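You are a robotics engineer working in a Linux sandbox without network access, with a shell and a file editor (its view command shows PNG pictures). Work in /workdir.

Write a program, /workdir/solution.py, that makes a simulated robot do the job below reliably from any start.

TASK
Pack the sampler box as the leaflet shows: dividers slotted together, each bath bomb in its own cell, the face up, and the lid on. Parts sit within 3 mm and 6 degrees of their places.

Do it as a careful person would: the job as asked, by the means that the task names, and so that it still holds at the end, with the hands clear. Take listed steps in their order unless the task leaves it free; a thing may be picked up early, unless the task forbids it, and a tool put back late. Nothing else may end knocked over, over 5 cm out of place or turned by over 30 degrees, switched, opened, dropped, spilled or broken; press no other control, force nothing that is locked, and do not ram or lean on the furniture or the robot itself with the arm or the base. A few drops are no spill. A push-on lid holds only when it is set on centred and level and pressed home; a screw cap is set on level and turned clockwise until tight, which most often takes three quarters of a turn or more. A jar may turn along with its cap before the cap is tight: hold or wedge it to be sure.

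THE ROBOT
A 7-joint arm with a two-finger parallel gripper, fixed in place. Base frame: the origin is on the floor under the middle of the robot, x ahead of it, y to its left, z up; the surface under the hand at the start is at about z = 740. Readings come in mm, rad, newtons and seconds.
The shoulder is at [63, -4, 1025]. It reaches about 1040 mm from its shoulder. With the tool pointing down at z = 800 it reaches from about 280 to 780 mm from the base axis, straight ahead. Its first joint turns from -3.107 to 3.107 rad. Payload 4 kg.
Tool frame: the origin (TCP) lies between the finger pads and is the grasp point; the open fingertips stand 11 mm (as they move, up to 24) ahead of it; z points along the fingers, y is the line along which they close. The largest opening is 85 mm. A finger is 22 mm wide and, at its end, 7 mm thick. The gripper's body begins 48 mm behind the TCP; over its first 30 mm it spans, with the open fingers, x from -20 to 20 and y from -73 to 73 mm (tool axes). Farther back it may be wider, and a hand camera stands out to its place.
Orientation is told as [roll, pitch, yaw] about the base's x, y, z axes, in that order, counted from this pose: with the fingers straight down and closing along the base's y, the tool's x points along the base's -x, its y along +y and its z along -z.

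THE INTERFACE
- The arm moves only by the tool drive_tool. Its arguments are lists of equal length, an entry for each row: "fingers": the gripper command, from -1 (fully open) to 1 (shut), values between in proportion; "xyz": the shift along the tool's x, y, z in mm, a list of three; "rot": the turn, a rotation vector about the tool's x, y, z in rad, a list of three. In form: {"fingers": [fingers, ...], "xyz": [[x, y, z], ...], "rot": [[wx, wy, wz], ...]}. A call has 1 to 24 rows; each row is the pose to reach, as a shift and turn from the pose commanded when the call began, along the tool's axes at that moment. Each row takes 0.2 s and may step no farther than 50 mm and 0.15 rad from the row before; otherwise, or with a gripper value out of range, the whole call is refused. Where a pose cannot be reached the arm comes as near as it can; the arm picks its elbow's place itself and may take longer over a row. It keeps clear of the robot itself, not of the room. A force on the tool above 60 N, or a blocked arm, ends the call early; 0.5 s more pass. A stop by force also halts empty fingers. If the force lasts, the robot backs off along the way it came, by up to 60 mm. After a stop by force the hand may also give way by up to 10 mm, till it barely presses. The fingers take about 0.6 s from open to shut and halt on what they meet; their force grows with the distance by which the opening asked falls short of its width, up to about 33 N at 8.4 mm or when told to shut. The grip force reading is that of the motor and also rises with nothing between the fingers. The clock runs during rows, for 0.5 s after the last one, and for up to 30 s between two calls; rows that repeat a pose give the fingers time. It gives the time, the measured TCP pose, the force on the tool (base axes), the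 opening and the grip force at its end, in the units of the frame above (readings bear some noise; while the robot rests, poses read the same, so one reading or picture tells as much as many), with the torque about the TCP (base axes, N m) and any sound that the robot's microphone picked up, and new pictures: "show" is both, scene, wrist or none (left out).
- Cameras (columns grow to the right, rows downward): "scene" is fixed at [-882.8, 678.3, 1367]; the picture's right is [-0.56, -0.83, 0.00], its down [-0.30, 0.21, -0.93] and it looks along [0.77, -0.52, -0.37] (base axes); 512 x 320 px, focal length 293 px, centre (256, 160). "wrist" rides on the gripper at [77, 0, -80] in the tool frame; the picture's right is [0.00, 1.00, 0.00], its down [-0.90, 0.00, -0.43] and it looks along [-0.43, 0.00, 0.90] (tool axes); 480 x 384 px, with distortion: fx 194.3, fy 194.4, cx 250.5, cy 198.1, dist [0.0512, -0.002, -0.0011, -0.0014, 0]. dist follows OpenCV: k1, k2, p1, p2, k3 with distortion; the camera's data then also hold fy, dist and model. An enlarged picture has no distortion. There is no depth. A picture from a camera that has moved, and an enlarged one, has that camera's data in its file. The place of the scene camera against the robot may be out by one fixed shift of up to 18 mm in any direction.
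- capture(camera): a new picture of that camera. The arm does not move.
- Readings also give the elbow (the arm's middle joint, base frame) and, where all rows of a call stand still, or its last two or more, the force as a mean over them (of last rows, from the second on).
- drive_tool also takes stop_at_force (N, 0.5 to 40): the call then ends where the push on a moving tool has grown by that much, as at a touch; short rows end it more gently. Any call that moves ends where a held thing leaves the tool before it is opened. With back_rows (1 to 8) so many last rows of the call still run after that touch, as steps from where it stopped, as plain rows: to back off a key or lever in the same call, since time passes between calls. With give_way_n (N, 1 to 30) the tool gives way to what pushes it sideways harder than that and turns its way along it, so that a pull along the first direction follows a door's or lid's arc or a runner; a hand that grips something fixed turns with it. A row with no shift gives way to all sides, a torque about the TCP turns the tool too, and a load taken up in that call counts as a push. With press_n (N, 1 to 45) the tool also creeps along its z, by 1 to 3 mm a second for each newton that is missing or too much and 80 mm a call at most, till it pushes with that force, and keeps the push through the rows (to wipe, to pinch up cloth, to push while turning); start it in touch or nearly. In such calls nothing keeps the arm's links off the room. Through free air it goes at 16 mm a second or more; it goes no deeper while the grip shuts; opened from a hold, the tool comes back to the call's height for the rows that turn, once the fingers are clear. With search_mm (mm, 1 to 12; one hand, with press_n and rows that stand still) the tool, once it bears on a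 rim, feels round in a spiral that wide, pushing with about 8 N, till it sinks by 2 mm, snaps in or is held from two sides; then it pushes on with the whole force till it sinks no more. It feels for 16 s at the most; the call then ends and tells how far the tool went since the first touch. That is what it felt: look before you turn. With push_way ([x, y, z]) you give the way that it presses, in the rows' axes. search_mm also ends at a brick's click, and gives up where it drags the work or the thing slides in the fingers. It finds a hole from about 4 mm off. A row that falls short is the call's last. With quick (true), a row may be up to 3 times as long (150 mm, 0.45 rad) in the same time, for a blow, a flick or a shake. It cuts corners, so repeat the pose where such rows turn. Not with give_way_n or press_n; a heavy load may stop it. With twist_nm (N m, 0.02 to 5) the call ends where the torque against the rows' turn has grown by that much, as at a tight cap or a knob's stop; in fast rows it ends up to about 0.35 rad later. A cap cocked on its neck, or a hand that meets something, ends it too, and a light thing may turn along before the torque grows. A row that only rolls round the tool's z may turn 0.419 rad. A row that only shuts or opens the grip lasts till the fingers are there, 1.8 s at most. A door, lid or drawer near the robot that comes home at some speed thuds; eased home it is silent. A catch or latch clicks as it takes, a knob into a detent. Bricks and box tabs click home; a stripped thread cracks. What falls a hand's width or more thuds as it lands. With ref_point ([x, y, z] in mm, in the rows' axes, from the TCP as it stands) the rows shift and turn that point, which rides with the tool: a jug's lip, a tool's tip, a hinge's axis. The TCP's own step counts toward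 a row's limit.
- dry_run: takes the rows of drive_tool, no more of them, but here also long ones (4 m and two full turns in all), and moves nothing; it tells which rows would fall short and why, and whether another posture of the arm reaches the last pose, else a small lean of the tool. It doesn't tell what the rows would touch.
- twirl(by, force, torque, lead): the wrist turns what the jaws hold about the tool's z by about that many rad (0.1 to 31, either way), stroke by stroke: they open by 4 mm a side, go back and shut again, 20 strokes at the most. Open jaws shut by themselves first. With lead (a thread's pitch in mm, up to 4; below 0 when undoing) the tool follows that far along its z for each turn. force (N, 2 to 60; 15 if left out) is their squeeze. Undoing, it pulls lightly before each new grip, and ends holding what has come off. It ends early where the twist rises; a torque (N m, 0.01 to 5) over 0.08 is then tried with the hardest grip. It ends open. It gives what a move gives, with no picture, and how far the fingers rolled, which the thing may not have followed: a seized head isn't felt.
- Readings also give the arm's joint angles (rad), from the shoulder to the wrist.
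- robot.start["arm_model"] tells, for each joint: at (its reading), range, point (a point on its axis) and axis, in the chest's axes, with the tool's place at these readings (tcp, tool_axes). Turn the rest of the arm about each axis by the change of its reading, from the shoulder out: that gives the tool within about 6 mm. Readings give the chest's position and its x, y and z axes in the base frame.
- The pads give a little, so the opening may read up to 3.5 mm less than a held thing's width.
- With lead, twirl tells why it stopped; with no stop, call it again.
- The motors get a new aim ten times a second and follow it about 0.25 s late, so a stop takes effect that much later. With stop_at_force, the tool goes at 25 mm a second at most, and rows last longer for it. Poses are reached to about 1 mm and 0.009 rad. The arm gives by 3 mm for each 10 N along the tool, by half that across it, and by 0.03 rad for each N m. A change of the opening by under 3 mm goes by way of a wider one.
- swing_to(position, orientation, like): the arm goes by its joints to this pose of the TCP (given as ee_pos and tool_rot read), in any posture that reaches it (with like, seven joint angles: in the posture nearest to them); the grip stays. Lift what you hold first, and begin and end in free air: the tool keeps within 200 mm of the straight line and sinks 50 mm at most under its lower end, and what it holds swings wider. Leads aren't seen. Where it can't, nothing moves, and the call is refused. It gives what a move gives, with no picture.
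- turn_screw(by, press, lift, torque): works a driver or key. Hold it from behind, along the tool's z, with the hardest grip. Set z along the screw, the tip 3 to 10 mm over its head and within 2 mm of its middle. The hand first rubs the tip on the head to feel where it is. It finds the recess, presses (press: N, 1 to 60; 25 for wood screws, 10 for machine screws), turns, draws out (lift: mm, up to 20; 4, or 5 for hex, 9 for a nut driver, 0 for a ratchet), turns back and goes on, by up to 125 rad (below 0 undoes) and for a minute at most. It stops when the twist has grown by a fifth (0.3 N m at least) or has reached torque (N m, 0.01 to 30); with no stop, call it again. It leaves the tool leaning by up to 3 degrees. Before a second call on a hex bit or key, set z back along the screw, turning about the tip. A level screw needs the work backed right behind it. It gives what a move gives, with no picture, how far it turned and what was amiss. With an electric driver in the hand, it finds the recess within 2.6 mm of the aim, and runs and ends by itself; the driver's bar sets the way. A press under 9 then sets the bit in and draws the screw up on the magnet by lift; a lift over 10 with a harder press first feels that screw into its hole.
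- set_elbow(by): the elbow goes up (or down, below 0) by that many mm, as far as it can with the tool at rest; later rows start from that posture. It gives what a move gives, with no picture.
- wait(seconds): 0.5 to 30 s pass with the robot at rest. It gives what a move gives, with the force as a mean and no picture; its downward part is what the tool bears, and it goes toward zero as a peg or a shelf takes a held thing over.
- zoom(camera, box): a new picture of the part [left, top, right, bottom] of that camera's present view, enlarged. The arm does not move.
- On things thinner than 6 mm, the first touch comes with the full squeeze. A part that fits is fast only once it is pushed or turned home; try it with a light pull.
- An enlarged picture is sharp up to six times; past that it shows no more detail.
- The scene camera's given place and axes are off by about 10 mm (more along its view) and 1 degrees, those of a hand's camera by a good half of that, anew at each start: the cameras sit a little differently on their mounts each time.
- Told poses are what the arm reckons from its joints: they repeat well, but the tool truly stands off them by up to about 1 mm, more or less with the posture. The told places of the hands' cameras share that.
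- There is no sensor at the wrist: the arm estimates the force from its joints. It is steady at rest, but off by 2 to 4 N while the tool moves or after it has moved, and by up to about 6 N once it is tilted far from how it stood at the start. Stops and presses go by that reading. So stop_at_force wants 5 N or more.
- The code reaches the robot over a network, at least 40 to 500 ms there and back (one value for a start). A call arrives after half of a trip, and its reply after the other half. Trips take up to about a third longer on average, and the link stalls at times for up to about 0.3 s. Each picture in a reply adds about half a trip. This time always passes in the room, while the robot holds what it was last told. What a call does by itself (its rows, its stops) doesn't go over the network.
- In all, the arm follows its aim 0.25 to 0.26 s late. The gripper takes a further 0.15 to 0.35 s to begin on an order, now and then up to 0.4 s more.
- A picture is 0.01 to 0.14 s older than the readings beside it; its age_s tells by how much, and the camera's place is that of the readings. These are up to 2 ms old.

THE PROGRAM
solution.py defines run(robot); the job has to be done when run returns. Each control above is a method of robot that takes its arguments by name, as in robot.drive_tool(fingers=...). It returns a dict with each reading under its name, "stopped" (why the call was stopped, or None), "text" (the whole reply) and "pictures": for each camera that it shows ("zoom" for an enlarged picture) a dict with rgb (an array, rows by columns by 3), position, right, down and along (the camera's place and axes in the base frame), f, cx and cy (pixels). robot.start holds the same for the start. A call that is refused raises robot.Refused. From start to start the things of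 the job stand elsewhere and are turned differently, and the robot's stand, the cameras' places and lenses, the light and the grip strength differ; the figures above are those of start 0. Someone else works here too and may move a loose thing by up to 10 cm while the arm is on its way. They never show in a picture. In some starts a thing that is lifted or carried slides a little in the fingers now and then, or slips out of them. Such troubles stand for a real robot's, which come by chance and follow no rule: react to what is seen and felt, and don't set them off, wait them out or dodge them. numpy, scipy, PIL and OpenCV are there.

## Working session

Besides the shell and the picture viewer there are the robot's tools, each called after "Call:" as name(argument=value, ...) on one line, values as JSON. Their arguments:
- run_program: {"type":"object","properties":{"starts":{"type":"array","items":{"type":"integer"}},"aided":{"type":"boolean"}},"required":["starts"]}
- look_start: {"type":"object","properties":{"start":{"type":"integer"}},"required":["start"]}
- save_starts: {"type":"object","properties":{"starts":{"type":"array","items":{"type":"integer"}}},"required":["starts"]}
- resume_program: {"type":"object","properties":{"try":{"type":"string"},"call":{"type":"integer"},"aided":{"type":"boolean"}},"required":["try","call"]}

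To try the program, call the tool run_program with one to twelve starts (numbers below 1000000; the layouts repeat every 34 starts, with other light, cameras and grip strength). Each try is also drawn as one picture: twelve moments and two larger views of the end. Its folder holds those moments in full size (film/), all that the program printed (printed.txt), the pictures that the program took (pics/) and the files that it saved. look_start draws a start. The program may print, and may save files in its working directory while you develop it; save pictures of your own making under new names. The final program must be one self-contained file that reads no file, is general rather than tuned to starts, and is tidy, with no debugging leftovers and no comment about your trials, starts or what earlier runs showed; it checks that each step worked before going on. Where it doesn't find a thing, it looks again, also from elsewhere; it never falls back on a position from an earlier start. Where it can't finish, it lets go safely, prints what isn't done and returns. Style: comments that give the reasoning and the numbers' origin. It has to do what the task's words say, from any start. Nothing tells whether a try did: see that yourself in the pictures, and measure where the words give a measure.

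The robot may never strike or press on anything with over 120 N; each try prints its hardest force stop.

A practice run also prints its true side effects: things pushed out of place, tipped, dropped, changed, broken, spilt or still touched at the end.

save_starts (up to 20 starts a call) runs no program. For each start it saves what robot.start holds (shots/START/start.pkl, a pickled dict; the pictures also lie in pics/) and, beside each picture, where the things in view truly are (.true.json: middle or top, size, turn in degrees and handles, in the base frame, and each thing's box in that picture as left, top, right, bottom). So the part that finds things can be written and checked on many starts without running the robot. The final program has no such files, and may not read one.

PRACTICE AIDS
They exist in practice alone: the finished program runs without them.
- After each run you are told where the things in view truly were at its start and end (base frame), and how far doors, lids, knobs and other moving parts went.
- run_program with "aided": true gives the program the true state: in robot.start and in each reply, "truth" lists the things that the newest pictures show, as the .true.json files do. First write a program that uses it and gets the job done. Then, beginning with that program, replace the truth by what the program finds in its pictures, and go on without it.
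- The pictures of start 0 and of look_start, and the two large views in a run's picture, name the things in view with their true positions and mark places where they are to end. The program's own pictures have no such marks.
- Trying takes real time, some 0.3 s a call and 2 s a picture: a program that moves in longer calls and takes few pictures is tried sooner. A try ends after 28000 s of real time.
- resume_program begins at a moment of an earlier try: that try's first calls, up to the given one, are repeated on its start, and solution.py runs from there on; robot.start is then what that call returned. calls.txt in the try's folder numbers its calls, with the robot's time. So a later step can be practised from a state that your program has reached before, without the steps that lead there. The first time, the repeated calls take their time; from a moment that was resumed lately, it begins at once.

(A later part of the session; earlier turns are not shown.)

```bash
cd /workdir; cat src/c_arm.py; cat dev/hook.py; cat dev/mk.sh; cat /tmp/ed1.py
```

```text
# ---------------------------------------------------------------- the arm

def told_pose(reply):
    pose = frame(reply['ee_pos'])
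    pose[:3, :3] = Rotation.from_euler('xyz', reply['tool_rot']).as_matrix() * [-1, 1, -1]
    return pose


class Arm:
    """Straight moves, the grip and the wrist camera; and which poses the arm can take."""

    def __init__(self, robot, eyes):
        self.robot, self.eyes = robot, eyes
        self.reply = start = robot.start
        self.asked = 85.0  # the opening last asked for
        self.lens = start['pictures']['wrist']
        self.seat = inv(self.pose) @ camera_pose(self.lens)
        chest = frame(start['chest position'])
        chest[:3, :3] = np.transpose(start['chest axes'])
        model = start['arm_model']
        joints = apply(chest, np.array(model['point'] + [model['tcp']]))
        self.shoulder = np.r_[joints[0, :2], joints[1, 2]]
        self.upper, self.fore, self.hand = norm(np.diff(joints[[1, 3, 5, 7]], axis=0), axis=1)

    @property
    def pose(self):
        return told_pose(self.reply)

    @property
    def gap(self):
        return self.reply['finger_gap']

    @property
    def holding(self):
        """Whether something keeps the fingers from closing as asked."""
        return self.gap > self.asked + 1.5 and 'left the tool' not in (self.reply.get('stopped') or '')

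    def azimuth(self, place):
        return np.arctan2(place[..., 1] - self.shoulder[1], place[..., 0] - self.shoulder[0])

    def posture(self, poses):
        """With the elbow up: the margin to the arm's limits (mm or so), and the forearm's spheres."""
        along = poses[:, :3, 2]
        wrist = poses[:, :3, 3] - self.hand * along
        span = norm(wrist - self.shoulder, axis=1, keepdims=True)
        way = (wrist - self.shoulder) / span
        foot = (self.upper ** 2 - self.fore ** 2 + span ** 2) / (2 * span)
        rise = np.sqrt(np.maximum(self.upper ** 2 - foot ** 2, 0))
        elbow = self.shoulder + foot * way + rise * unit(UP - way * way[:, 2:])
        forearm = unit(wrist - elbow)
        bend = np.arccos(np.clip((forearm * along).sum(1), -1, 1))
        hinge = np.cross(forearm, along)
        twist = np.arctan2((hinge * poses[:, :3, 0]).sum(1), -(hinge * poses[:, :3, 1]).sum(1))
        # Keep off the stretched and the folded elbow, the straight wrist and the last two
        # joints' stops (2.04 and 3.05 rad); the factors make the angles comparable with mm.
        margin = np.min([self.upper + self.fore - 7 - span[:, 0], span[:, 0] - 290,
                         200 * (bend - 0.25), 200 * (1.9 - bend), 40 * (2.9 - abs(twist))], 0)
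        return margin, wrist[:, None] + np.array([0, 0.3, 0.6, 1])[:, None] * (elbow - wrist)[:, None]

    def line(self, a, b, step, turn):
        """Poses from a (left out) to b.  The heading never passes the last joint's stop."""
        rows = []
        for pose in (a, b):
            angles = Rotation.from_matrix(pose[:3, :3] * [1, -1, -1]).as_euler('ZYX') * [1, -1, 1]
            ahead = self.azimuth(pose[:3, 3])
            angles[0] = ahead + wrap(angles[0] - ahead)
            rows.append(np.r_[pose[:3, 3], angles])
        change = rows[1] - rows[0]
        count = int(max(norm(change[:3]) / step, abs(change[3:]).sum() / turn)) + 1
        return hand_poses(np.linspace(rows[0], rows[1], count + 1)[1:])

    def drive(self, steps, **options):
        """One call of drive_tool; the steps are poses in the tool's present frame."""
        self.reply = self.robot.drive_tool(
            fingers=[1 - self.asked / 42.5] * len(steps), xyz=steps[:, :3, 3].tolist(),
            rot=Rotation.from_matrix(steps[:, :3, :3]).as_rotvec().tolist(), **options)

    def move(self, *goals, step=40.0, touch=None):
        """Goes straight from goal to goal.  With touch (N), tells whether it met something."""
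        corners = [self.pose, *goals]
        path = np.vstack([self.line(a, b, step, 0.13) for a, b in zip(corners, corners[1:])])
        path = np.vstack([path, path[-1:]])  # one row more, for the arm to settle
        for first in range(0, len(path), 24):
            part = path[first:first + 24]
            # Counting from the measured pose takes out the arm's standing error as well.
            self.drive(inv(self.pose) @ part, **({'stop_at_force': touch} if touch else {}))
            if 'left the tool' in (self.reply['stopped'] or ''):
                raise Mishap('it slipped out of the fingers')
            if touch and (self.reply['stopped'] or self.short_of(part[-1])):
                return True
            if self.reply['stopped']:
                raise Bump('the hand was stopped: ' + self.reply['stopped'])
            if self.short_of(part[-1]) and norm(self.reply['force']) < 10:
                # Rows count from the commanded pose, which a touch leaves beyond the measured one.
                self.drive(inv(self.pose) @ self.line(self.pose, part[-1], 3, 0.02)[-24:])
            if self.short_of(part[-1]):
                raise Mishap('the arm fell short of a pose')
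        return False

    def short_of(self, goal):
        distance, angle = apart(self.pose, goal)
        return distance > 6 or angle > 0.05

    def drag(self, goal):
        """A short move in touch with something.  The joints' friction swallows up to 2 mm: that is asked for anew."""
        for _ in range(3):
            path = self.line(self.pose, goal, 1.5, 0.05)
            self.drive(inv(self.pose) @ np.vstack([path, path[-1:], path[-1:]]))
            goal = shifted(goal, (self.pose[2, 3] - goal[2, 3]) * UP)  # without pressing ever harder
            distance, angle = apart(self.pose, goal)
            if self.reply['stopped'] or distance < 0.7 and angle < 0.015:
                break

    def grip(self, opening):
        self.asked = float(np.clip(opening, 0, 85))
        self.drive(np.tile(np.eye(4), (4, 1, 1)))

    def swing(self, goal):
        """Goes by the joints into the plain elbow-up posture; for high, free air only."""
        angles = Rotation.from_matrix(goal[:3, :3] * [-1, 1, -1]).as_euler('xyz')
        like = [float(self.azimuth(goal[:3, 3])), 0.2, 0, 1.4, 0, 1.1, 0]
        self.reply = self.robot.swing_to(position=goal[:3, 3].tolist(), orientation=angles.tolist(), like=like)

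    def raise_elbow(self):
        """The elbow drifts sideways over many moves; posture() counts on its being up."""
        if abs(self.reply['joint angles'][2]) > 0.4:
            self.reply = self.robot.set_elbow(by=200)

    def look(self, points=None):
        """A wrist picture: the whole view, or enlarged to the part that holds the points."""
        if points is None:
            data = self.robot.capture(camera='wrist')['pictures']['wrist']
        else:
            pixels = to_pixels(self.lens, apply(inv(self.pose @ self.seat @ self.eyes.mount), points))
            size = np.array(self.lens['rgb'].shape[1::-1])
            half = size / 2 * np.clip(((np.ptp(pixels, axis=0) + 8) / size).max(), 0.2, 0.95)
            middle = np.clip((pixels.min(0) + pixels.max(0)) / 2, half, size - half)
            box = np.r_[middle - half, middle + half].round().astype(int).tolist()
            data = self.robot.zoom(camera='wrist', box=box)['pictures']['zoom']
        return Picture(self.eyes, data, self.pose, self.gap)


# ---------------------------------------------------------------- planning

FOREARM = 55.0  # radius of the forearm and wrist, with some to spare
TRAVEL = 62.0   # lowest point of hand and load on the way: clear of the rim (46) and the bow (47)


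class Space:
    """The room that the hand, at one opening and with its load, has among the things."""

    def __init__(self, arm, table, things, gap, load=None):
        self.arm, self.table = arm, table
        self.solids = [solid for thing in things for solid in thing.solids()]
        self.balls = hand_balls(gap)
        if load:
            balls = load.kind.balls
            self.balls = np.vstack([self.balls, np.c_[apply(load.pose, balls[:, :3]), balls[:, 3]]])

    def centres(self, poses):
        return self.balls[:, :3] @ poses[:, :3, :3].transpose(0, 2, 1) + poses[:, None, :3, 3]

    def gaps(self, poses):
        """For each pose: the margin to the arm's limits, then each sphere's distance from the nearest thing."""
        margin, forearm = self.arm.posture(poses)
        centres = np.concatenate([self.centres(poses), forearm], 1)
        nearest = centres[..., 2] - self.table
        for pose, half, rounding in self.solids:
            out = abs((centres - pose[:3, 3]) @ pose[:3, :3]) - half
            inside = np.minimum(out.max(-1), 0)
            nearest = np.minimum(nearest, norm(np.maximum(out, 0), axis=-1) + inside - rounding)
        return np.c_[margin, nearest - np.r_[self.balls[:, 3], [FOREARM] * 4]]

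    def cost(self, poses, shifts):
        """Grows as things come near the poses or their shifted copies; infinite at a touch."""
        gaps = np.min([self.gaps(shifted(poses, shift)) for shift in (0, *shifts)], 0)
        # The camera on the far side leaves the last joint the most freedom.
        twist = wrap(yaw_of(poses) - self.arm.azimuth(poses[:, :3, 3]))
        near = np.exp(-np.maximum(gaps, 0) / 5)
        return np.where(gaps.min(1) < -1, np.inf, 3 * near[:, 0] + 0.3 * near.sum(1) + 0.3 * twist ** 2)

    def raised(self, poses):
        lowest = (self.centres(poses)[..., 2] - self.balls[:, 3]).min(1)
        return shifted(poses, np.maximum(self.table + TRAVEL - lowest, 0)[:, None] * UP)

    def free(self, a, b):
        """Whether the line keeps 8 mm off everything, or as much as its ends do."""
        gaps = self.gaps(np.vstack([a[None], self.arm.line(a, b, 12, 0.08)]))
        wanted = np.minimum(np.r_[0, [8] * (gaps.shape[1] - 1)], min(gaps[0].min(), gaps[-1].min()) - 1)
        return bool((gaps >= wanted).all())

    def route(self, a, b):
        """Corner poses that lead from a to b: up, across and down, or else by way of others."""
        high = self.raised(np.array([a, b]))
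        if self.free(a, high[0]) and self.free(*high) and self.free(high[1], b):
            return [*high, b]
        random = np.random.default_rng(0)
        # Around the straight line, and around the way by a plain pose, where every joint is at ease.
        ahead = self.arm.azimuth(a[:3, 3] + b[:3, 3] - self.arm.shoulder)
        plain = hand_poses([*apply(upright(self.arm.shoulder, ahead), np.array([440, 0, -60])), ahead, 0.2, 0])[0]
        between = np.vstack([self.arm.line(p, q, 5, 0.02) for p, q in ((a, b), (a, plain), (plain, b))])
        vias = between[random.integers(len(between), size=360)]
        spread = random.uniform(0.2, 1, (len(vias), 1))
        vias = shifted(vias, spread * random.normal([0, 0, 50], [130, 130, 90], (len(vias), 3)))
        vias[:, :3, :3] = vias[:, :3, :3] @ Rotation.from_rotvec(
            spread * random.normal(0, 0.2, (len(vias), 3))).as_matrix()
        vias = self.raised(np.vstack([high, plain[None], vias]))
        vias = vias[self.gaps(vias).min(1) > 8]
        first = [via for via in vias if self.free(a, via)]
        last = [via for via in vias if self.free(via, b)]

        def length(pair):
            return sum(np.dot(apart(p, q), [1, 200]) for p, q in zip((a, *pair), (*pair, b)))

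        for pair in sorted(((p, q) for p in first for q in last), key=length)[:1500]:
            if self.free(*pair):
                return [*pair, b]
        raise Mishap('no free way was found for the hand')


def grips(its_kind, lean, hold=None):
    """Hand poses in a part's own frame, one for each heading."""
    poses = hand_poses(grid([0], [0], [0], its_kind.headings, lean[:1], lean[1:]))
    height, short = hold or its_kind.hold
    if not short:  # a leaning fingertip, 22 wide, dips its corner toward what is below
        height += 0.8 * 11 * abs(np.sin(lean[0]))
    return shifted(poses, height * UP - (short + tip_ahead(its_kind.width)) * poses[:, :3, 2])


def misfit(its_kind, turns):
    """The cost of a part's going in with these turns about its axis."""
    cost = np.where(abs(wrap(turns, its_kind.symmetry)) < 0.01, 0, its_kind.skew)
    # After half a turn the face still matches the box, but not the order of the leaflet's rows.
    return cost + 6 * (its_kind is FACE) * (abs(wrap(turns)) > 0.01)


def into_cell(hands, cell, gap, rises, spare):
    """For each hand pose (box frame) and rise: the shift that fits the fingers into a cell, and their play.

    spare: how far the fingers may sink below a pose and still fit.
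    """
    points = finger_edges(gap) @ hands[:, :3, :3].transpose(0, 2, 1) + hands[:, None, :3, 3]
    heights = points[:, None, :, 2] + rises[:, None] - spare
    room = np.empty((2, len(hands), len(rises), 2))
    for axis in (0, 1):
        for k, side in enumerate((-1, 1)):
            face, top = ((WALL, RIM) if cell[axis] == side
                         else ((side * cell[axis] + 0.5) * CELL - 1.5, FLOOR + DIVIDER))
            out = np.where(heights < top, side * points[:, None, :, axis], face - 20)
            room[k, :, :, axis] = face - out.max(2)
    play = room.sum(0)
    margin = np.minimum(play / 2, 0.6)
    shift = np.clip(0, margin - room[0], room[1] - margin)
    return np.dstack([shift, np.broadcast_to(rises, play.shape[:2])]), play.min(2)


# ======== dev hook ========
import pickle, time as _time, traceback, builtins
_LOG=[]
def print(*a): _LOG.append(' '.join(str(x) for x in a))
def _show(pose): return '(%.1f %.1f %.1f|%.1f t%.1f)'%(*pose[:3,3],np.degrees(yaw_of(pose)),np.degrees(tilt_of(pose)))
class _Rec:
    def __init__(s,r):
        s._r=r; s.start=r.start; s.Refused=r.Refused; s.n=0; s.log=[('start',{},r.start)]; s.truth=r.start.get('truth',[]); s.clock=0; s.box=None
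    def __getattr__(s,name):
        def call(**kw):
            s.n+=1
            r=getattr(s._r,name)(**kw); s.log.append((name,kw,r)); s.clock=r.get('clock',s.clock)
            if r.get('pictures'): s.truth=r.get('truth',[])
            snd=[(k,v) for k,v in r.items() if 'sound' in k or 'hear' in k or 'reach' in k]
            if name!='set_elbow' and (r.get('stopped') or snd): print('      [%d] %s'%(s.n,(r.get('stopped') or '')[:60]),snd or '',r.get('ee_pos'),r.get('force'),r.get('finger_gap'))
            return r
        return call
_R=None
_NAMES={'box':'sampler box','lid':'sampler lid','face':'mini face bath bomb','leaflet':'sampler leaflet'}
def _true(k,pose):
    n=_NAMES.get(k.name.split()[0],'card divider' if 'divider' in k.name else 'mini bath bomb')
    T=[t for t in _R.truth if t['name']==n]
    if not T: return ''
    c=apply(pose,UP*{'sampler box':23,'sampler lid':21.5,'card divider':14,'mini bath bomb':18}.get(n,10.5)); t=min(T,key=lambda t:norm(c-t['centre']))
    return 'err %s yaw %s tilt %s'%((c-t['centre']).round(1),t.get('yaw'),t.get('tilt'))
_fit=fit
def fit(pictures,k,pose,doubt,*a,**kw):
    p,sh=_fit(pictures,k,pose,doubt,*a,**kw)
    if VERBOSE: print('    [%d] %s fit %s %s moved %s share %.2f %s'%(_R.n,traceback.extract_stack()[-2].name,k.name,_show(p),(inv(pose)@p)[:3,3].round(1),sh,_true(k,p)))
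    return p,sh
def _wrap(cls,name,after):
    f=getattr(cls,name)
    def g(s,*a,**k):
        r=f(s,*a,**k); after(s,r,*a); return r
    setattr(cls,name,g)
def _hand(T): return '(%.0f %.0f %.0f h%.0f p%.0f r%.0f)'%(*T[:3,3],*np.degrees(Rotation.from_matrix(T[:3,:3]*[1,-1,-1]).as_euler('ZYX')*[1,-1,1]))
_wrap(Packer,'get_bearings',lambda s,r:print('bearings t=%.0f mount'%_R.clock,s.eyes.mount[:3,3].round(1),'box',_show(s.box.pose),'leaflet',s.leaflet and _show(s.leaflet.pose),[(t.kind.name[:4],round(t.score,2),*t.place[:2].round().astype(int).tolist()) for t in s.loose]))
_wrap(Packer,'pick',lambda s,r,*a:print('  [%d] picked'%_R.n,'' if r else 'DETOUR',s.held.kind.name,_hand(s.arm.pose),'gap',s.arm.gap,'q3 %.2f'%s.arm.reply['joint angles'][2]))
def _mb(s,r,*a):
    if r:
        o=getattr(_R,'box',None); _R.box=s.box.pose
        if o is not None and apart(o,s.box.pose)[0]>1.2: print('  box moved',(inv(o)@s.box.pose)[:2,3].round(1),round(np.degrees(yaw_of(inv(o)@s.box.pose)),1))
_wrap(Packer,'measure_box',_mb)
_wrap(Packer,'press',lambda s,r,*a:print('  pressed %.1f'%r))
_wrap(Packer,'pack',lambda s,r,*a:print('[%d] t=%.0f PACKED'%(_R.n,_R.clock),a[0].kind.name))

def _error(s,r,spot,pose):
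    off=inv(s.box.pose@spot.pose)@pose
    print('  off',spot.kind.name,np.round(spot.place[:2]/CELL).astype(int),off[:3,3].round(1),'yaw %.1f'%np.degrees(wrap(yaw_of(off),np.pi)),'E%.2f'%r,_true(spot.kind,s.box.pose@spot.pose))
_wrap(Packer,'error',_error)
_wrap(Packer,'nudge',lambda s,r,*a:EXPERIMENT or print('  [%d] nudged'%_R.n,_hand(inv(s.box.pose)@s.arm.pose),'gap',s.arm.gap))
_wrap(Packer,'look_over_contents',lambda s,r:print('  [%d] contents'%_R.n,r))
_fb=find_belt
def find_belt(pic,m):
    r=_fb(pic,m); print('    [%d] belt fit %.2f'%(_R.n,r[0]),r[1].round(2),_true(ROUND['pink'],frame(m-17*UP))); return r
_wrap(Packer,'find_roll',lambda s,r,t,*a:t.roll.any() and print('  [%d] ROLL'%_R.n,np.degrees(t.roll).round(),_true(t.kind,t.pose)))
_lg=Packer.let_go
def _let_go(s,*o):
    h=inv(s.box.pose)@s.arm.pose; t=h@s.held.pose
    print('  [%d] let go'%_R.n,_hand(h),'part',_show(t),'gap',s.arm.gap); return _lg(s,*o)
Packer.let_go=_let_go
import io
_KINDS=[BOX,EMPTY_BOX,LEAFLET,TEAL,GOLD,FACE,LID,*ROUND.values(),*sum(STEPS,[])]
class _P(pickle.Pickler):
    def persistent_id(s,o):
        if o is _R: return -1
        if o is _R.Refused: return -2
        if o is Mishap: return -3
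        for i,k in enumerate(_KINDS):
            if o is k: return i
class _U(pickle.Unpickler):
    def persistent_load(s,i): return [_R,_R.Refused,Mishap][-1-i] if i<0 else _KINDS[i]
    def find_class(s,m,n): return globals()[n] if n in ('Packer','Arm','Eyes','Thing','Picture') else super().find_class(m,n)
_STATES={}
def _save(p):
    import sys,types
    m=sys.modules.setdefault(Packer.__module__,types.ModuleType(Packer.__module__))
    for c in (Packer,Arm,Eyes,Thing,Picture): setattr(m,c.__name__,c)
    b=io.BytesIO(); _P(b).dump(p); _STATES[_R.n]=b.getvalue()
def _before(cls,name):
    f=getattr(cls,name)
    def g(s,*a,**k):
        _save(s); return f(s,*a,**k)
    setattr(cls,name,g)
_before(Packer,'pack'); _before(Packer,'put')
_wrap(Packer,'get_bearings',lambda s,r:_save(s))
RESUME=None; EXPERIMENT=None; VERBOSE=True
_run=run
def run(robot):
    global _R
    _R=_Rec(robot); t0=_time.process_time()
    try:
        if RESUME or EXPERIMENT:
            if RESUME:
                import glob
                S=pickle.load(open(sorted(glob.glob('/workdir/runs/%s*'%RESUME[0]))[0]+'/states.pkl','rb'))
                p=_U(io.BytesIO(S[RESUME[1]])).load(); _R.n=RESUME[1]; _R.log*=RESUME[1]+1
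            else:
                p=Packer(_R); p.get_bearings()
            (EXPERIMENT or Packer.finish)(p)
        else: _run(_R)
    except Exception: print(traceback.format_exc()[-1500:])
    print('calls',_R.n,'pictures',sum(1 for l in _R.log if l[2].get('pictures')),'clock',_R.clock,'cpu %.0f'%(_time.process_time()-t0))
    open('log.txt','w').write('\n'.join(_LOG)+'\n')
    if not EXPERIMENT: builtins.print('nudges',sum(' nudged ' in l for l in _LOG),'detours',sum('DETOUR' in l for l in _LOG),'rolls',sum('ROLL' in l for l in _LOG),'final',' '.join(l.split(' E')[1][:4] for l in _LOG[max([0]+[i for i,l in enumerate(_LOG) if 'PACKED' in l and 'lid' not in l]):] if l.startswith('  off')))
    builtins.print("\n".join([l[:170] for l in _LOG if (EXPERIMENT and " fit " not in l and "stopped in" not in l) or not l.startswith((" ","[","bearings"))][-(70 if EXPERIMENT else 6):]))
    for l in _R.log:
        for p in (l[2].get('pictures') or {}).values():
            if l[0]!='start' : p['rgb']=cv2.imencode('.png',p['rgb'])[1]
    pickle.dump(_R.log,open('log.pkl','wb')); pickle.dump(_STATES,open('states.pkl','wb'))
#!/bin/bash
# usage: mk.sh [extra python] [experiment file] -> solution.py with the dev hook
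cd /workdir; cat src/[a-e]_*.py dev/hook.py $2 > solution.py; [ -n "$1" ] && echo "$1" >> solution.py; python3 -m py_compile solution.py && wc -l solution.py
import re
def sub(f,a,b,n=1):
    s=open(f).read(); assert s.count(a)>=1,(f,a); assert n==0 or s.count(a)==n,(f,a,s.count(a)); open(f,'w').write(s.replace(a,b))
A,B,C,D=['/workdir/src/%s.py'%x for x in ('a_shapes','b_vision','c_arm','d_job')]
```

```bash
cd /workdir; cat src/a_shapes.py
```

```text
"""Packs the sampler box: teal dividers, gold dividers, three rows of bath bombs, lid.

Everything is found with the wrist camera: first roughly, in a survey from high up,
then closely, by fitting each part's known outline to a near picture.  The camera's
mount is calibrated on the box's dots.  Each part is measured again in the fingers
before it goes in, and in the box afterwards.  A bath bomb that lies off its dot is
nudged there, one that has rolled over is stood up, and a step that failed is done anew.

Units are mm, rad and N.  A pose is a 4x4 matrix in the base frame.
"""
from collections import Counter
from types import SimpleNamespace

import cv2
import numpy as np
from scipy.ndimage import gaussian_filter1d, map_coordinates
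from scipy.optimize import least_squares
from scipy.spatial.transform import Rotation

rad = np.radians
inv = np.linalg.inv
norm = np.linalg.norm


class Mishap(Exception):
    """A step did not work out; the text says how."""


class Bump(Mishap):
    """The hand met something where nothing was known to be."""


# ---------------------------------------------------------------- geometry

UP = np.array([0.0, 0.0, 1.0])


def wrap(angle, period=2 * np.pi):
    return (angle + period / 2) % period - period / 2


def unit(v):
    return v / norm(v, axis=-1, keepdims=True)


def frame(place=(0, 0, 0), turn=(0, 0, 0)):
    """Pose from a place and a rotation vector."""
    pose = np.eye(4)
    pose[:3, :3] = Rotation.from_rotvec(turn).as_matrix()
    pose[:3, 3] = place
    return pose


def upright(place, yaw=0.0):
    return frame(place, yaw * UP)


def yaw_of(pose):
    return np.arctan2(pose[..., 1, 0], pose[..., 0, 0])


def tilt_of(pose):
    return np.arccos(np.clip(pose[2, 2], -1, 1))


def apply(pose, points):
    return points @ pose[:3, :3].T + pose[:3, 3]


def shifted(poses, by):
    poses = poses.copy()
    poses[..., :3, 3] += by
    return poses


def apart(a, b):
    """Distance and angle between poses."""
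    trace = (a[..., :3, :3] * b[..., :3, :3]).sum((-1, -2))
    return (norm(a[..., :3, 3] - b[..., :3, 3], axis=-1),
            np.arccos(np.clip((trace - 1) / 2, -1, 1)))


def grid(*axes):
    """All combinations of the values, one to a row."""
    return np.stack(np.meshgrid(*axes, indexing='ij'), -1).reshape(-1, len(axes)).astype(float)


def ring(radius, z, count):
    angle = np.arange(count) * 2 * np.pi / count
    return np.c_[radius * np.cos(angle), radius * np.sin(angle), np.full(count, float(z))]


def fourfold(points):
    return np.vstack([apply(upright((0, 0, 0), k * np.pi / 2), points) for k in range(4)])


def hand_poses(rows):
    """Tool poses from rows of x, y, z, heading, pitch, roll.

    With all angles zero the fingers point down and the camera is on the +x side.
    The heading turns the camera's side about the vertical; a positive pitch swings
    the fingers toward that side, which lifts the camera.
    """
    rows = np.atleast_2d(rows)
    poses = np.tile(np.eye(4), (len(rows), 1, 1))
    turn = Rotation.from_euler('ZYX', rows[:, 3:] * [1, -1, 1])
    poses[:, :3, :3] = turn.as_matrix() * [1, -1, -1]
    poses[:, :3, 3] = rows[:, :3]
    return poses


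# ---------------------------------------------------------------- the kit
# Sizes were measured in close pictures.  A part's origin is the middle of its underside.

TABLE = 740.0           # from the robot's description; the calibration refines it
FLOOR, RIM = 4.0, 46.0  # the box's floor and rim above the table
CELL = 56.65            # from one dot on the box's floor to the next
WALL = 84.0             # from the box's middle to the inside of a wall
DIVIDER = 28.0          # a divider's height
LID_TOP, LID_SEAT = 20.5, 28.0  # lid's top face above its edge; that edge above the table

# The dots' colours by cell.  The box's x runs along the purple dots, as do its guides.
DOTS = {(-1, 1): 'pink', (0, 1): 'blue', (1, 1): 'green',
        (-1, 0): 'purple', (0, 0): 'gold', (1, 0): 'purple',
        (-1, -1): 'green', (0, -1): 'blue', (1, -1): 'pink'}

# Hue (degrees), usual and greatest strength of each colour in the plane of log(R/G) and
# log(B/G), counted from the table's own colour, so that light and colour cast drop out.
# The bath bombs are pastel: what is more vivid than they are is something else.
COLOURS = {'pink': (28, 0.22, 0.75), 'purple': (70, 0.25, 0.9), 'blue': (131, 0.3, 0.75),
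           'green': (-148, 0.2, 0.75), 'teal': (176, 0.45, 9), 'gold': (-76, 0.45, 9)}


def block(centre, half, rounding=0.0):
    """An obstacle: a cuboid, grown all round by the rounding."""
    return frame(centre), np.array(half, float), rounding


def square_edges(layer, across, along, z, way):
    """Edge samples on a square's four sides; the layer falls outward (1) or inward (-1)."""
    points = grid([across], along, [z])
    same = np.ones((len(points), 1))
    return layer, fourfold(points), fourfold(same * [way, 0, 0]), fourfold(same * [0, 1, 0])


def dot_edges(cell, colour):
    out = ring(1, 0, 12)
    return colour, 9.8 * out + [*np.multiply(cell, CELL), FLOOR], out, np.cross(UP, out)


def kind(name, **facts):
    """What is known of a kind of thing.

    marks     (colour, points, weight): where that colour shows (+) and where not (-)
    least     the score of those marks from which it counts as found
    rest      how high above the table it stands at first (pans: 4), and the doubt of that
    yaws      the turns to try when scanning for it
    hull      corners of its convex body, whose outline shows in its colour
    edges     further edges: (layer, points, way in which the layer falls, tangents)
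    solids    its body as an obstacle;  balls: the same as spheres, when it is carried
    symmetry  the turn about its axis after which it fits its place again
    skew      the cost of going in at any other turn
    headings  the hand's headings to choose from;  leans: its (pitch, roll)
    hold      the height on its axis that the fingers aim at, and how far short they stop
    width     the opening that is read when it is held; opening, squeeze, release: as asked
    play      how far it may move in the fingers, along and about the tool's axes
    lift      the height by which it is clear of what it stood in
    entry     the height above its place at which it is clear of the box
    drops     for a bath bomb, the heights above its place at which it may be let go
    dome      for a bath bomb, the sphere that its top is part of: height of the middle, radius
    """
    return SimpleNamespace(**{'name': name, 'hull': None, 'edges': [], 'drops': None, 'skew': np.inf, **facts})


FIXED = 1e-3  # a doubt so small that a fit leaves that part of a pose alone


def every(step, span=360):
    return rad(np.arange(0, span, step))


BOX = kind(
    'box', yaws=every(4, 180),
    # Half way up between a dot and a bath bomb lying on it: either will do.
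    marks=[(colour, ring(4, 12, 3) + [*np.multiply(cell, CELL), 0], 1 / 9)
           for cell, colour in DOTS.items()],
    # The rim, 168 inside and 174 outside, is lit from above: brighter than all around it.
    edges=[square_edges('light', across, np.linspace(-76, 76, 20), RIM, way)
           for across, way in ((WALL, -1), (WALL + 3, 1))],
    solids=[block((x, y, RIM / 2), (1.5 if x else 87, 1.5 if y else 87, RIM / 2))
            for x, y in ((85.5, 0), (-85.5, 0), (0, 85.5), (0, -85.5))]
    # The pairs of posts that guide the teal dividers.
    + [block((x, y, 18), (3.5, 8, 18)) for x, y in grid([-80.5, 80.5], [-CELL / 2, CELL / 2])])
EMPTY_BOX = kind('box', edges=BOX.edges + [dot_edges(*dot) for dot in DOTS.items()])

# The leaflet is an A3 sheet that leans back by 28 degrees over a 420 x 193 base, on two
# ribs.  It is known by its three teal pictures of the lid.  Its solids are grown by
# 8 mm, as it is only seen from afar.
SHEET = frame((0, -96.5, 3), (rad(62), 0, 0))
SHEET_SIZE = (420.0, 297.0)
LID_PICTURES = np.array([[(-123.5, 84, 0), (-60, 70, 0), (-78, 12, 0), (-141.5, 26, 0)],
                         [(67, 79, 0), (137, 79, 0), (137, 9, 0), (67, 9, 0)],
                         [(33, 159, 0), (80, 148.5, 0), (67.5, 105, 0), (20.5, 115.5, 0)]])


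def on_sheet(scale):
    """The lid pictures' corners, drawn toward their middles or pushed away from them."""
    middles = LID_PICTURES.mean(1, keepdims=True)
    points = apply(SHEET, (middles + scale * (LID_PICTURES - middles)).reshape(-1, 3))
    points[:, 2] = np.round(points[:, 2] / 10) * 10  # few heights make for a quick scan
    return points


def sheet_edges(share):
    corners = apply(SHEET, LID_PICTURES)
    sides = (np.roll(corners, -1, 1) - corners).reshape(-1, 3)
    return ('teal', corners.reshape(-1, 3) + share * sides,
            np.cross(SHEET[:3, 2], unit(sides)), unit(sides))


LEAFLET = kind(
    'leaflet', yaws=every(3), marks=[('teal', on_sheet(0.55), 1), ('teal', on_sheet(1.4), -1)],
    edges=[sheet_edges(share) for share in (0.15, 0.3, 0.7, 0.85)],
    solids=[(SHEET @ frame((0, 148.5, 0)), np.array([210, 148.5, 1.5]), 8.0)]
    + [block((x, 0.165 * z, z), (2, 96.5 - 0.36 * (z - 22), 22), 8.0)
       for x in (-126, 126) for z in range(22, 264, 44)])


def divider(colour):
    """A card 166 x 3 x 28 with bevelled corners.

    The fingers pinch it flat, so the hand can only lean in the card's own plane.
    """
    along = np.linspace(-70, 70, 13)
    return kind(
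        colour + ' divider', colour=colour, least=0.18, rest=(FLOOR, 0.5), yaws=every(2, 180),
        marks=[(colour, grid(along, [0], [25]), 0.7),
               (colour, grid(along, [-16, 16], [25]), -1),
               (colour, grid([-80, -77, 77, 80], [0], [25]), 0.3),
               (colour, grid([-92, -89, -86, 86, 89, 92], [0], [25]), -0.4)],
        hull=np.vstack([grid([-x, x], [-1.5, 1.5], [z])
                        for x, z in ((81, 0), (83, 2), (83, 24), (80.5, DIVIDER))]),
        solids=[block((0, 0, 14), (83, 1.5, 14))],
        balls=grid(np.linspace(-76, 76, 9), [0], [7, 21], [7]),
        symmetry=np.pi, headings=every(180), leans=rad(grid(range(-15, 36, 5), [0])),
        hold=(14, 0), width=3, opening=18, squeeze=0, release=14,
        play=(3, 0.7, 1.5, 0.005, 0.01, 0.01), lift=36, entry=46)


def round_bomb(colour):
    """A ball of radius 19 on a small flat; a belt of radius 20 runs round its middle, 17 up.

    Belt and fingers together are too wide for a cell, so it is held by the fingertips
    3.5 above its middle (from 6 on it pops out), and let go just over the floor.
    """
    return kind(
        colour + ' bath bomb', colour=colour, least=0.45, rest=(2, 3), yaws=[0.0],
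        marks=[(colour, ring(13.5, 18, 12), 1), (colour, ring(30, 18, 16), -1)],
        hull=np.vstack([ring(19 * np.cos(a), 17 + 19 * np.sin(a), 36) for a in rad(np.arange(-60, 81, 10))]
                       + [ring(19.9, z, 36) for z in (15.5, 18.5)]),
        solids=[block((0, 0, 17), (0, 0, 0), 20)], balls=np.array([[0, 0, 19, 19.0]]),
        symmetry=rad(15), headings=every(15),
        leans=rad(np.vstack([grid(range(-15, 16, 5), range(-15, 16, 5)),
                             grid(range(20, 61, 8), [-15, 0, 15])])),
        hold=(17, 3.5), width=35.2, opening=48, squeeze=27, release=36,
        play=(3, 0.5, 0.3, FIXED, FIXED, FIXED), lift=15, entry=44,
        drops=np.arange(3, 15), dome=(17, 19))


TAPER = 0.85  # where it is held, a round bath bomb narrows by this much for each mm further up


def rolling(turn):
    """The motion that turns a round bath bomb about its middle by a rotation vector."""
    return frame(17 * UP, turn) @ frame(-17 * UP)


TEAL, GOLD = divider('teal'), divider('gold')
ROUND = {colour: round_bomb(colour) for colour in ('pink', 'blue', 'green', 'purple')}

# The face: a straight band of radius 21 and height 10 under a dome that ends at 21.  Only the
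# band gives a hold, and band and fingers are wider than a cell: it is let go over the dividers.
FACE = kind(
    'face bath bomb', colour='gold', least=0.4, rest=(2, 3), yaws=[0.0],
    marks=[('gold', ring(16, 12, 12), 1), ('gold', ring(30, 10, 16), -1)],
    hull=np.vstack([ring(r, z, 36) for r, z in
                    ((21, 0), (21, 10), (18, 14.5), (14, 18), (8, 20.3), (2, 21))]),
    solids=[block((0, 0, 5), (5, 5, 0), 16)], balls=np.array([[0, 0, 16, 16.0]]),
    symmetry=np.pi, skew=25, headings=every(15),
    leans=rad(np.vstack([grid(range(-18, 43, 6), [0])])),
    hold=(4.5, 0), width=41, opening=54, squeeze=31, release=47,
    play=(2, 0.5, 1.5, FIXED, FIXED, FIXED), lift=15, entry=20,
    drops=np.arange(20, 36), dome=(-4.5, 26))
# Points on the two lenses of its glasses, which lie along its x.
LENSES = np.vstack([ring(r, 18, 4 * r) + [x, 3.8, 0] for r in (2, 4, 6) for x in (-9.3, 9.3)])
FACE_YAW = rad(59)  # of the glasses in the box, as the leaflet draws them

# The lid is 182 square, crossed by ribbons 18.4 wide, and is carried by its bow.
LID = kind(
    'lid', colour='teal', least=0.5, rest=(FLOOR, 2), yaws=every(3, 90),
    marks=[('teal', fourfold(grid([20, 50, 82], [20, 50, 82], [LID_TOP])), 1),
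           ('teal', fourfold(grid([104], [-60, 60], [LID_TOP])), -0.5),
           ('teal', fourfold(grid([35, 60, 85], [0], [LID_TOP])), -0.5)],
    hull=grid([-91, 91], [-91, 91], [0, LID_TOP]),
    edges=[square_edges('teal', 9.2, np.r_[-86:-31:6, 32:87:6], LID_TOP, -1)],
    solids=[block((0, 0, 11), (91, 91, 11)), block((0, 0, 25), (0, 0, 0), 20)],
    balls=grid(np.linspace(-82, 82, 6), np.linspace(-82, 82, 6), [11], [13]),
    symmetry=np.pi / 2, headings=every(45), leans=rad(grid(range(0, 37, 3), [0])),
    hold=(25, 0), width=42, opening=62, squeeze=0, release=58,
    play=(4, 4, 4, 0.04, 0.04, 0.04), lift=25, entry=26)


class Thing:
    """One thing on the table, in the hand or in the box."""

    def __init__(self, its_kind, pose, score=1.0):
        self.kind, self.pose, self.score = its_kind, pose, score
        self.roll = np.zeros(3)  # how a round bath bomb has rolled; its pose stays upright
        self.handy = False       # whether it was set down here to be taken anew

    @property
    def place(self):
        return self.pose[:3, 3]

    @property
    def shape(self):
        """Its kind, with the hull turned as it has rolled."""
        return kind(**{**vars(self.kind), 'hull': apply(rolling(self.roll), self.kind.hull)})

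    def bounds(self, margin):
        """Corners of a cuboid around it, with a margin at the sides."""
        x, y, z = self.kind.hull.max(0) if self.kind.hull is not None else (87, 87, RIM)
        return apply(self.pose, grid([-x - margin, x + margin], [-y - margin, y + margin], [0, z]))

    def solids(self):
        return [(self.pose @ pose, half, rounding) for pose, half, rounding in self.kind.solids]


# The leaflet's steps in their order: the parts of each, posed in the box.
STEPS = [
    [Thing(TEAL, upright((0, side * CELL / 2, FLOOR))) for side in (1, -1)],
    [Thing(GOLD, upright((side * CELL / 2, 0, FLOOR), np.pi / 2)) for side in (1, -1)],
    *[[Thing(ROUND[DOTS[x, y]], upright((x * CELL, y * CELL, FLOOR))) if x or y
       else Thing(FACE, upright((0, 0, FLOOR), FACE_YAW)) for x in (-1, 0, 1)] for y in (1, 0, -1)],
    [Thing(LID, upright((0, 0, LID_SEAT)))]]


# ---------------------------------------------------------------- the hand's shape

CAMERA = np.array([77.0, 0.0, -80.0])  # in the tool frame, from the robot's description


def tip_ahead(gap):
    """How far the fingertips stand ahead of the TCP (found by touching the table)."""
    return np.interp(gap, [20, 42, 60, 85], [24, 22.3, 18.8, 11])


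def finger_edges(gap):
    """Points (tool frame) on the fingers' outer edges.

    Measured by pushing a wall with them: each is a pad, 22 x 7, backed from 6 above its
    tip by a spine that is 13.4 wide and brings it to a thickness of 14.
    """
    def outer(half, thickness, first):
        edge = np.vstack([grid([-half, half], [0], np.arange(0, 30)),
                          grid(np.linspace(-half, half, 7), [0], [0])])
        return (edge + [0, gap / 2 + thickness, first - tip_ahead(gap)]) * [1, 1, -1]

    finger = np.vstack([outer(11, 7, 0), outer(6.7, 10.7, 5.8), outer(6.7, 13.9, 8)])
    return np.vstack([finger, finger * [1, -1, 1]])


def finger_balls(gap, side):
    """Spheres (x, y, z, radius; tool frame) for one finger: pad, spine and linkage."""
    y, tip = gap / 2, tip_ahead(gap)
    pad = grid([-7.5, 7.5], [y + 3.5], tip - np.array([3.5, 14, 25]), [3.5])
    spine = grid([0], [y + 7], tip - np.array([13, 24]), [7])
    links = [[0, y + 10, tip - 42, 14], [0, y + 20, tip - 57, 15],
             [0, 53, -65, 20], [0, 25, -68, 22]]
    return np.vstack([pad, spine, links]) * [1, side, 1, 1]


def hand_balls(gap):
    """The whole hand: fingers, body, camera and cable plug, the last three with 3 mm to spare."""
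    body = [[0, 48, -88, 21], [0, -48, -88, 21], [62, 25, -155, 27], [62, -25, -155, 27],
            [82, 0, -92, 31], [55, 0, -105, 23], [-50, 0, -118, 27]]
    return np.vstack([finger_balls(gap, 1), finger_balls(gap, -1), body,
                      grid([0], [0], range(-105, -320, -35), [49])])
```

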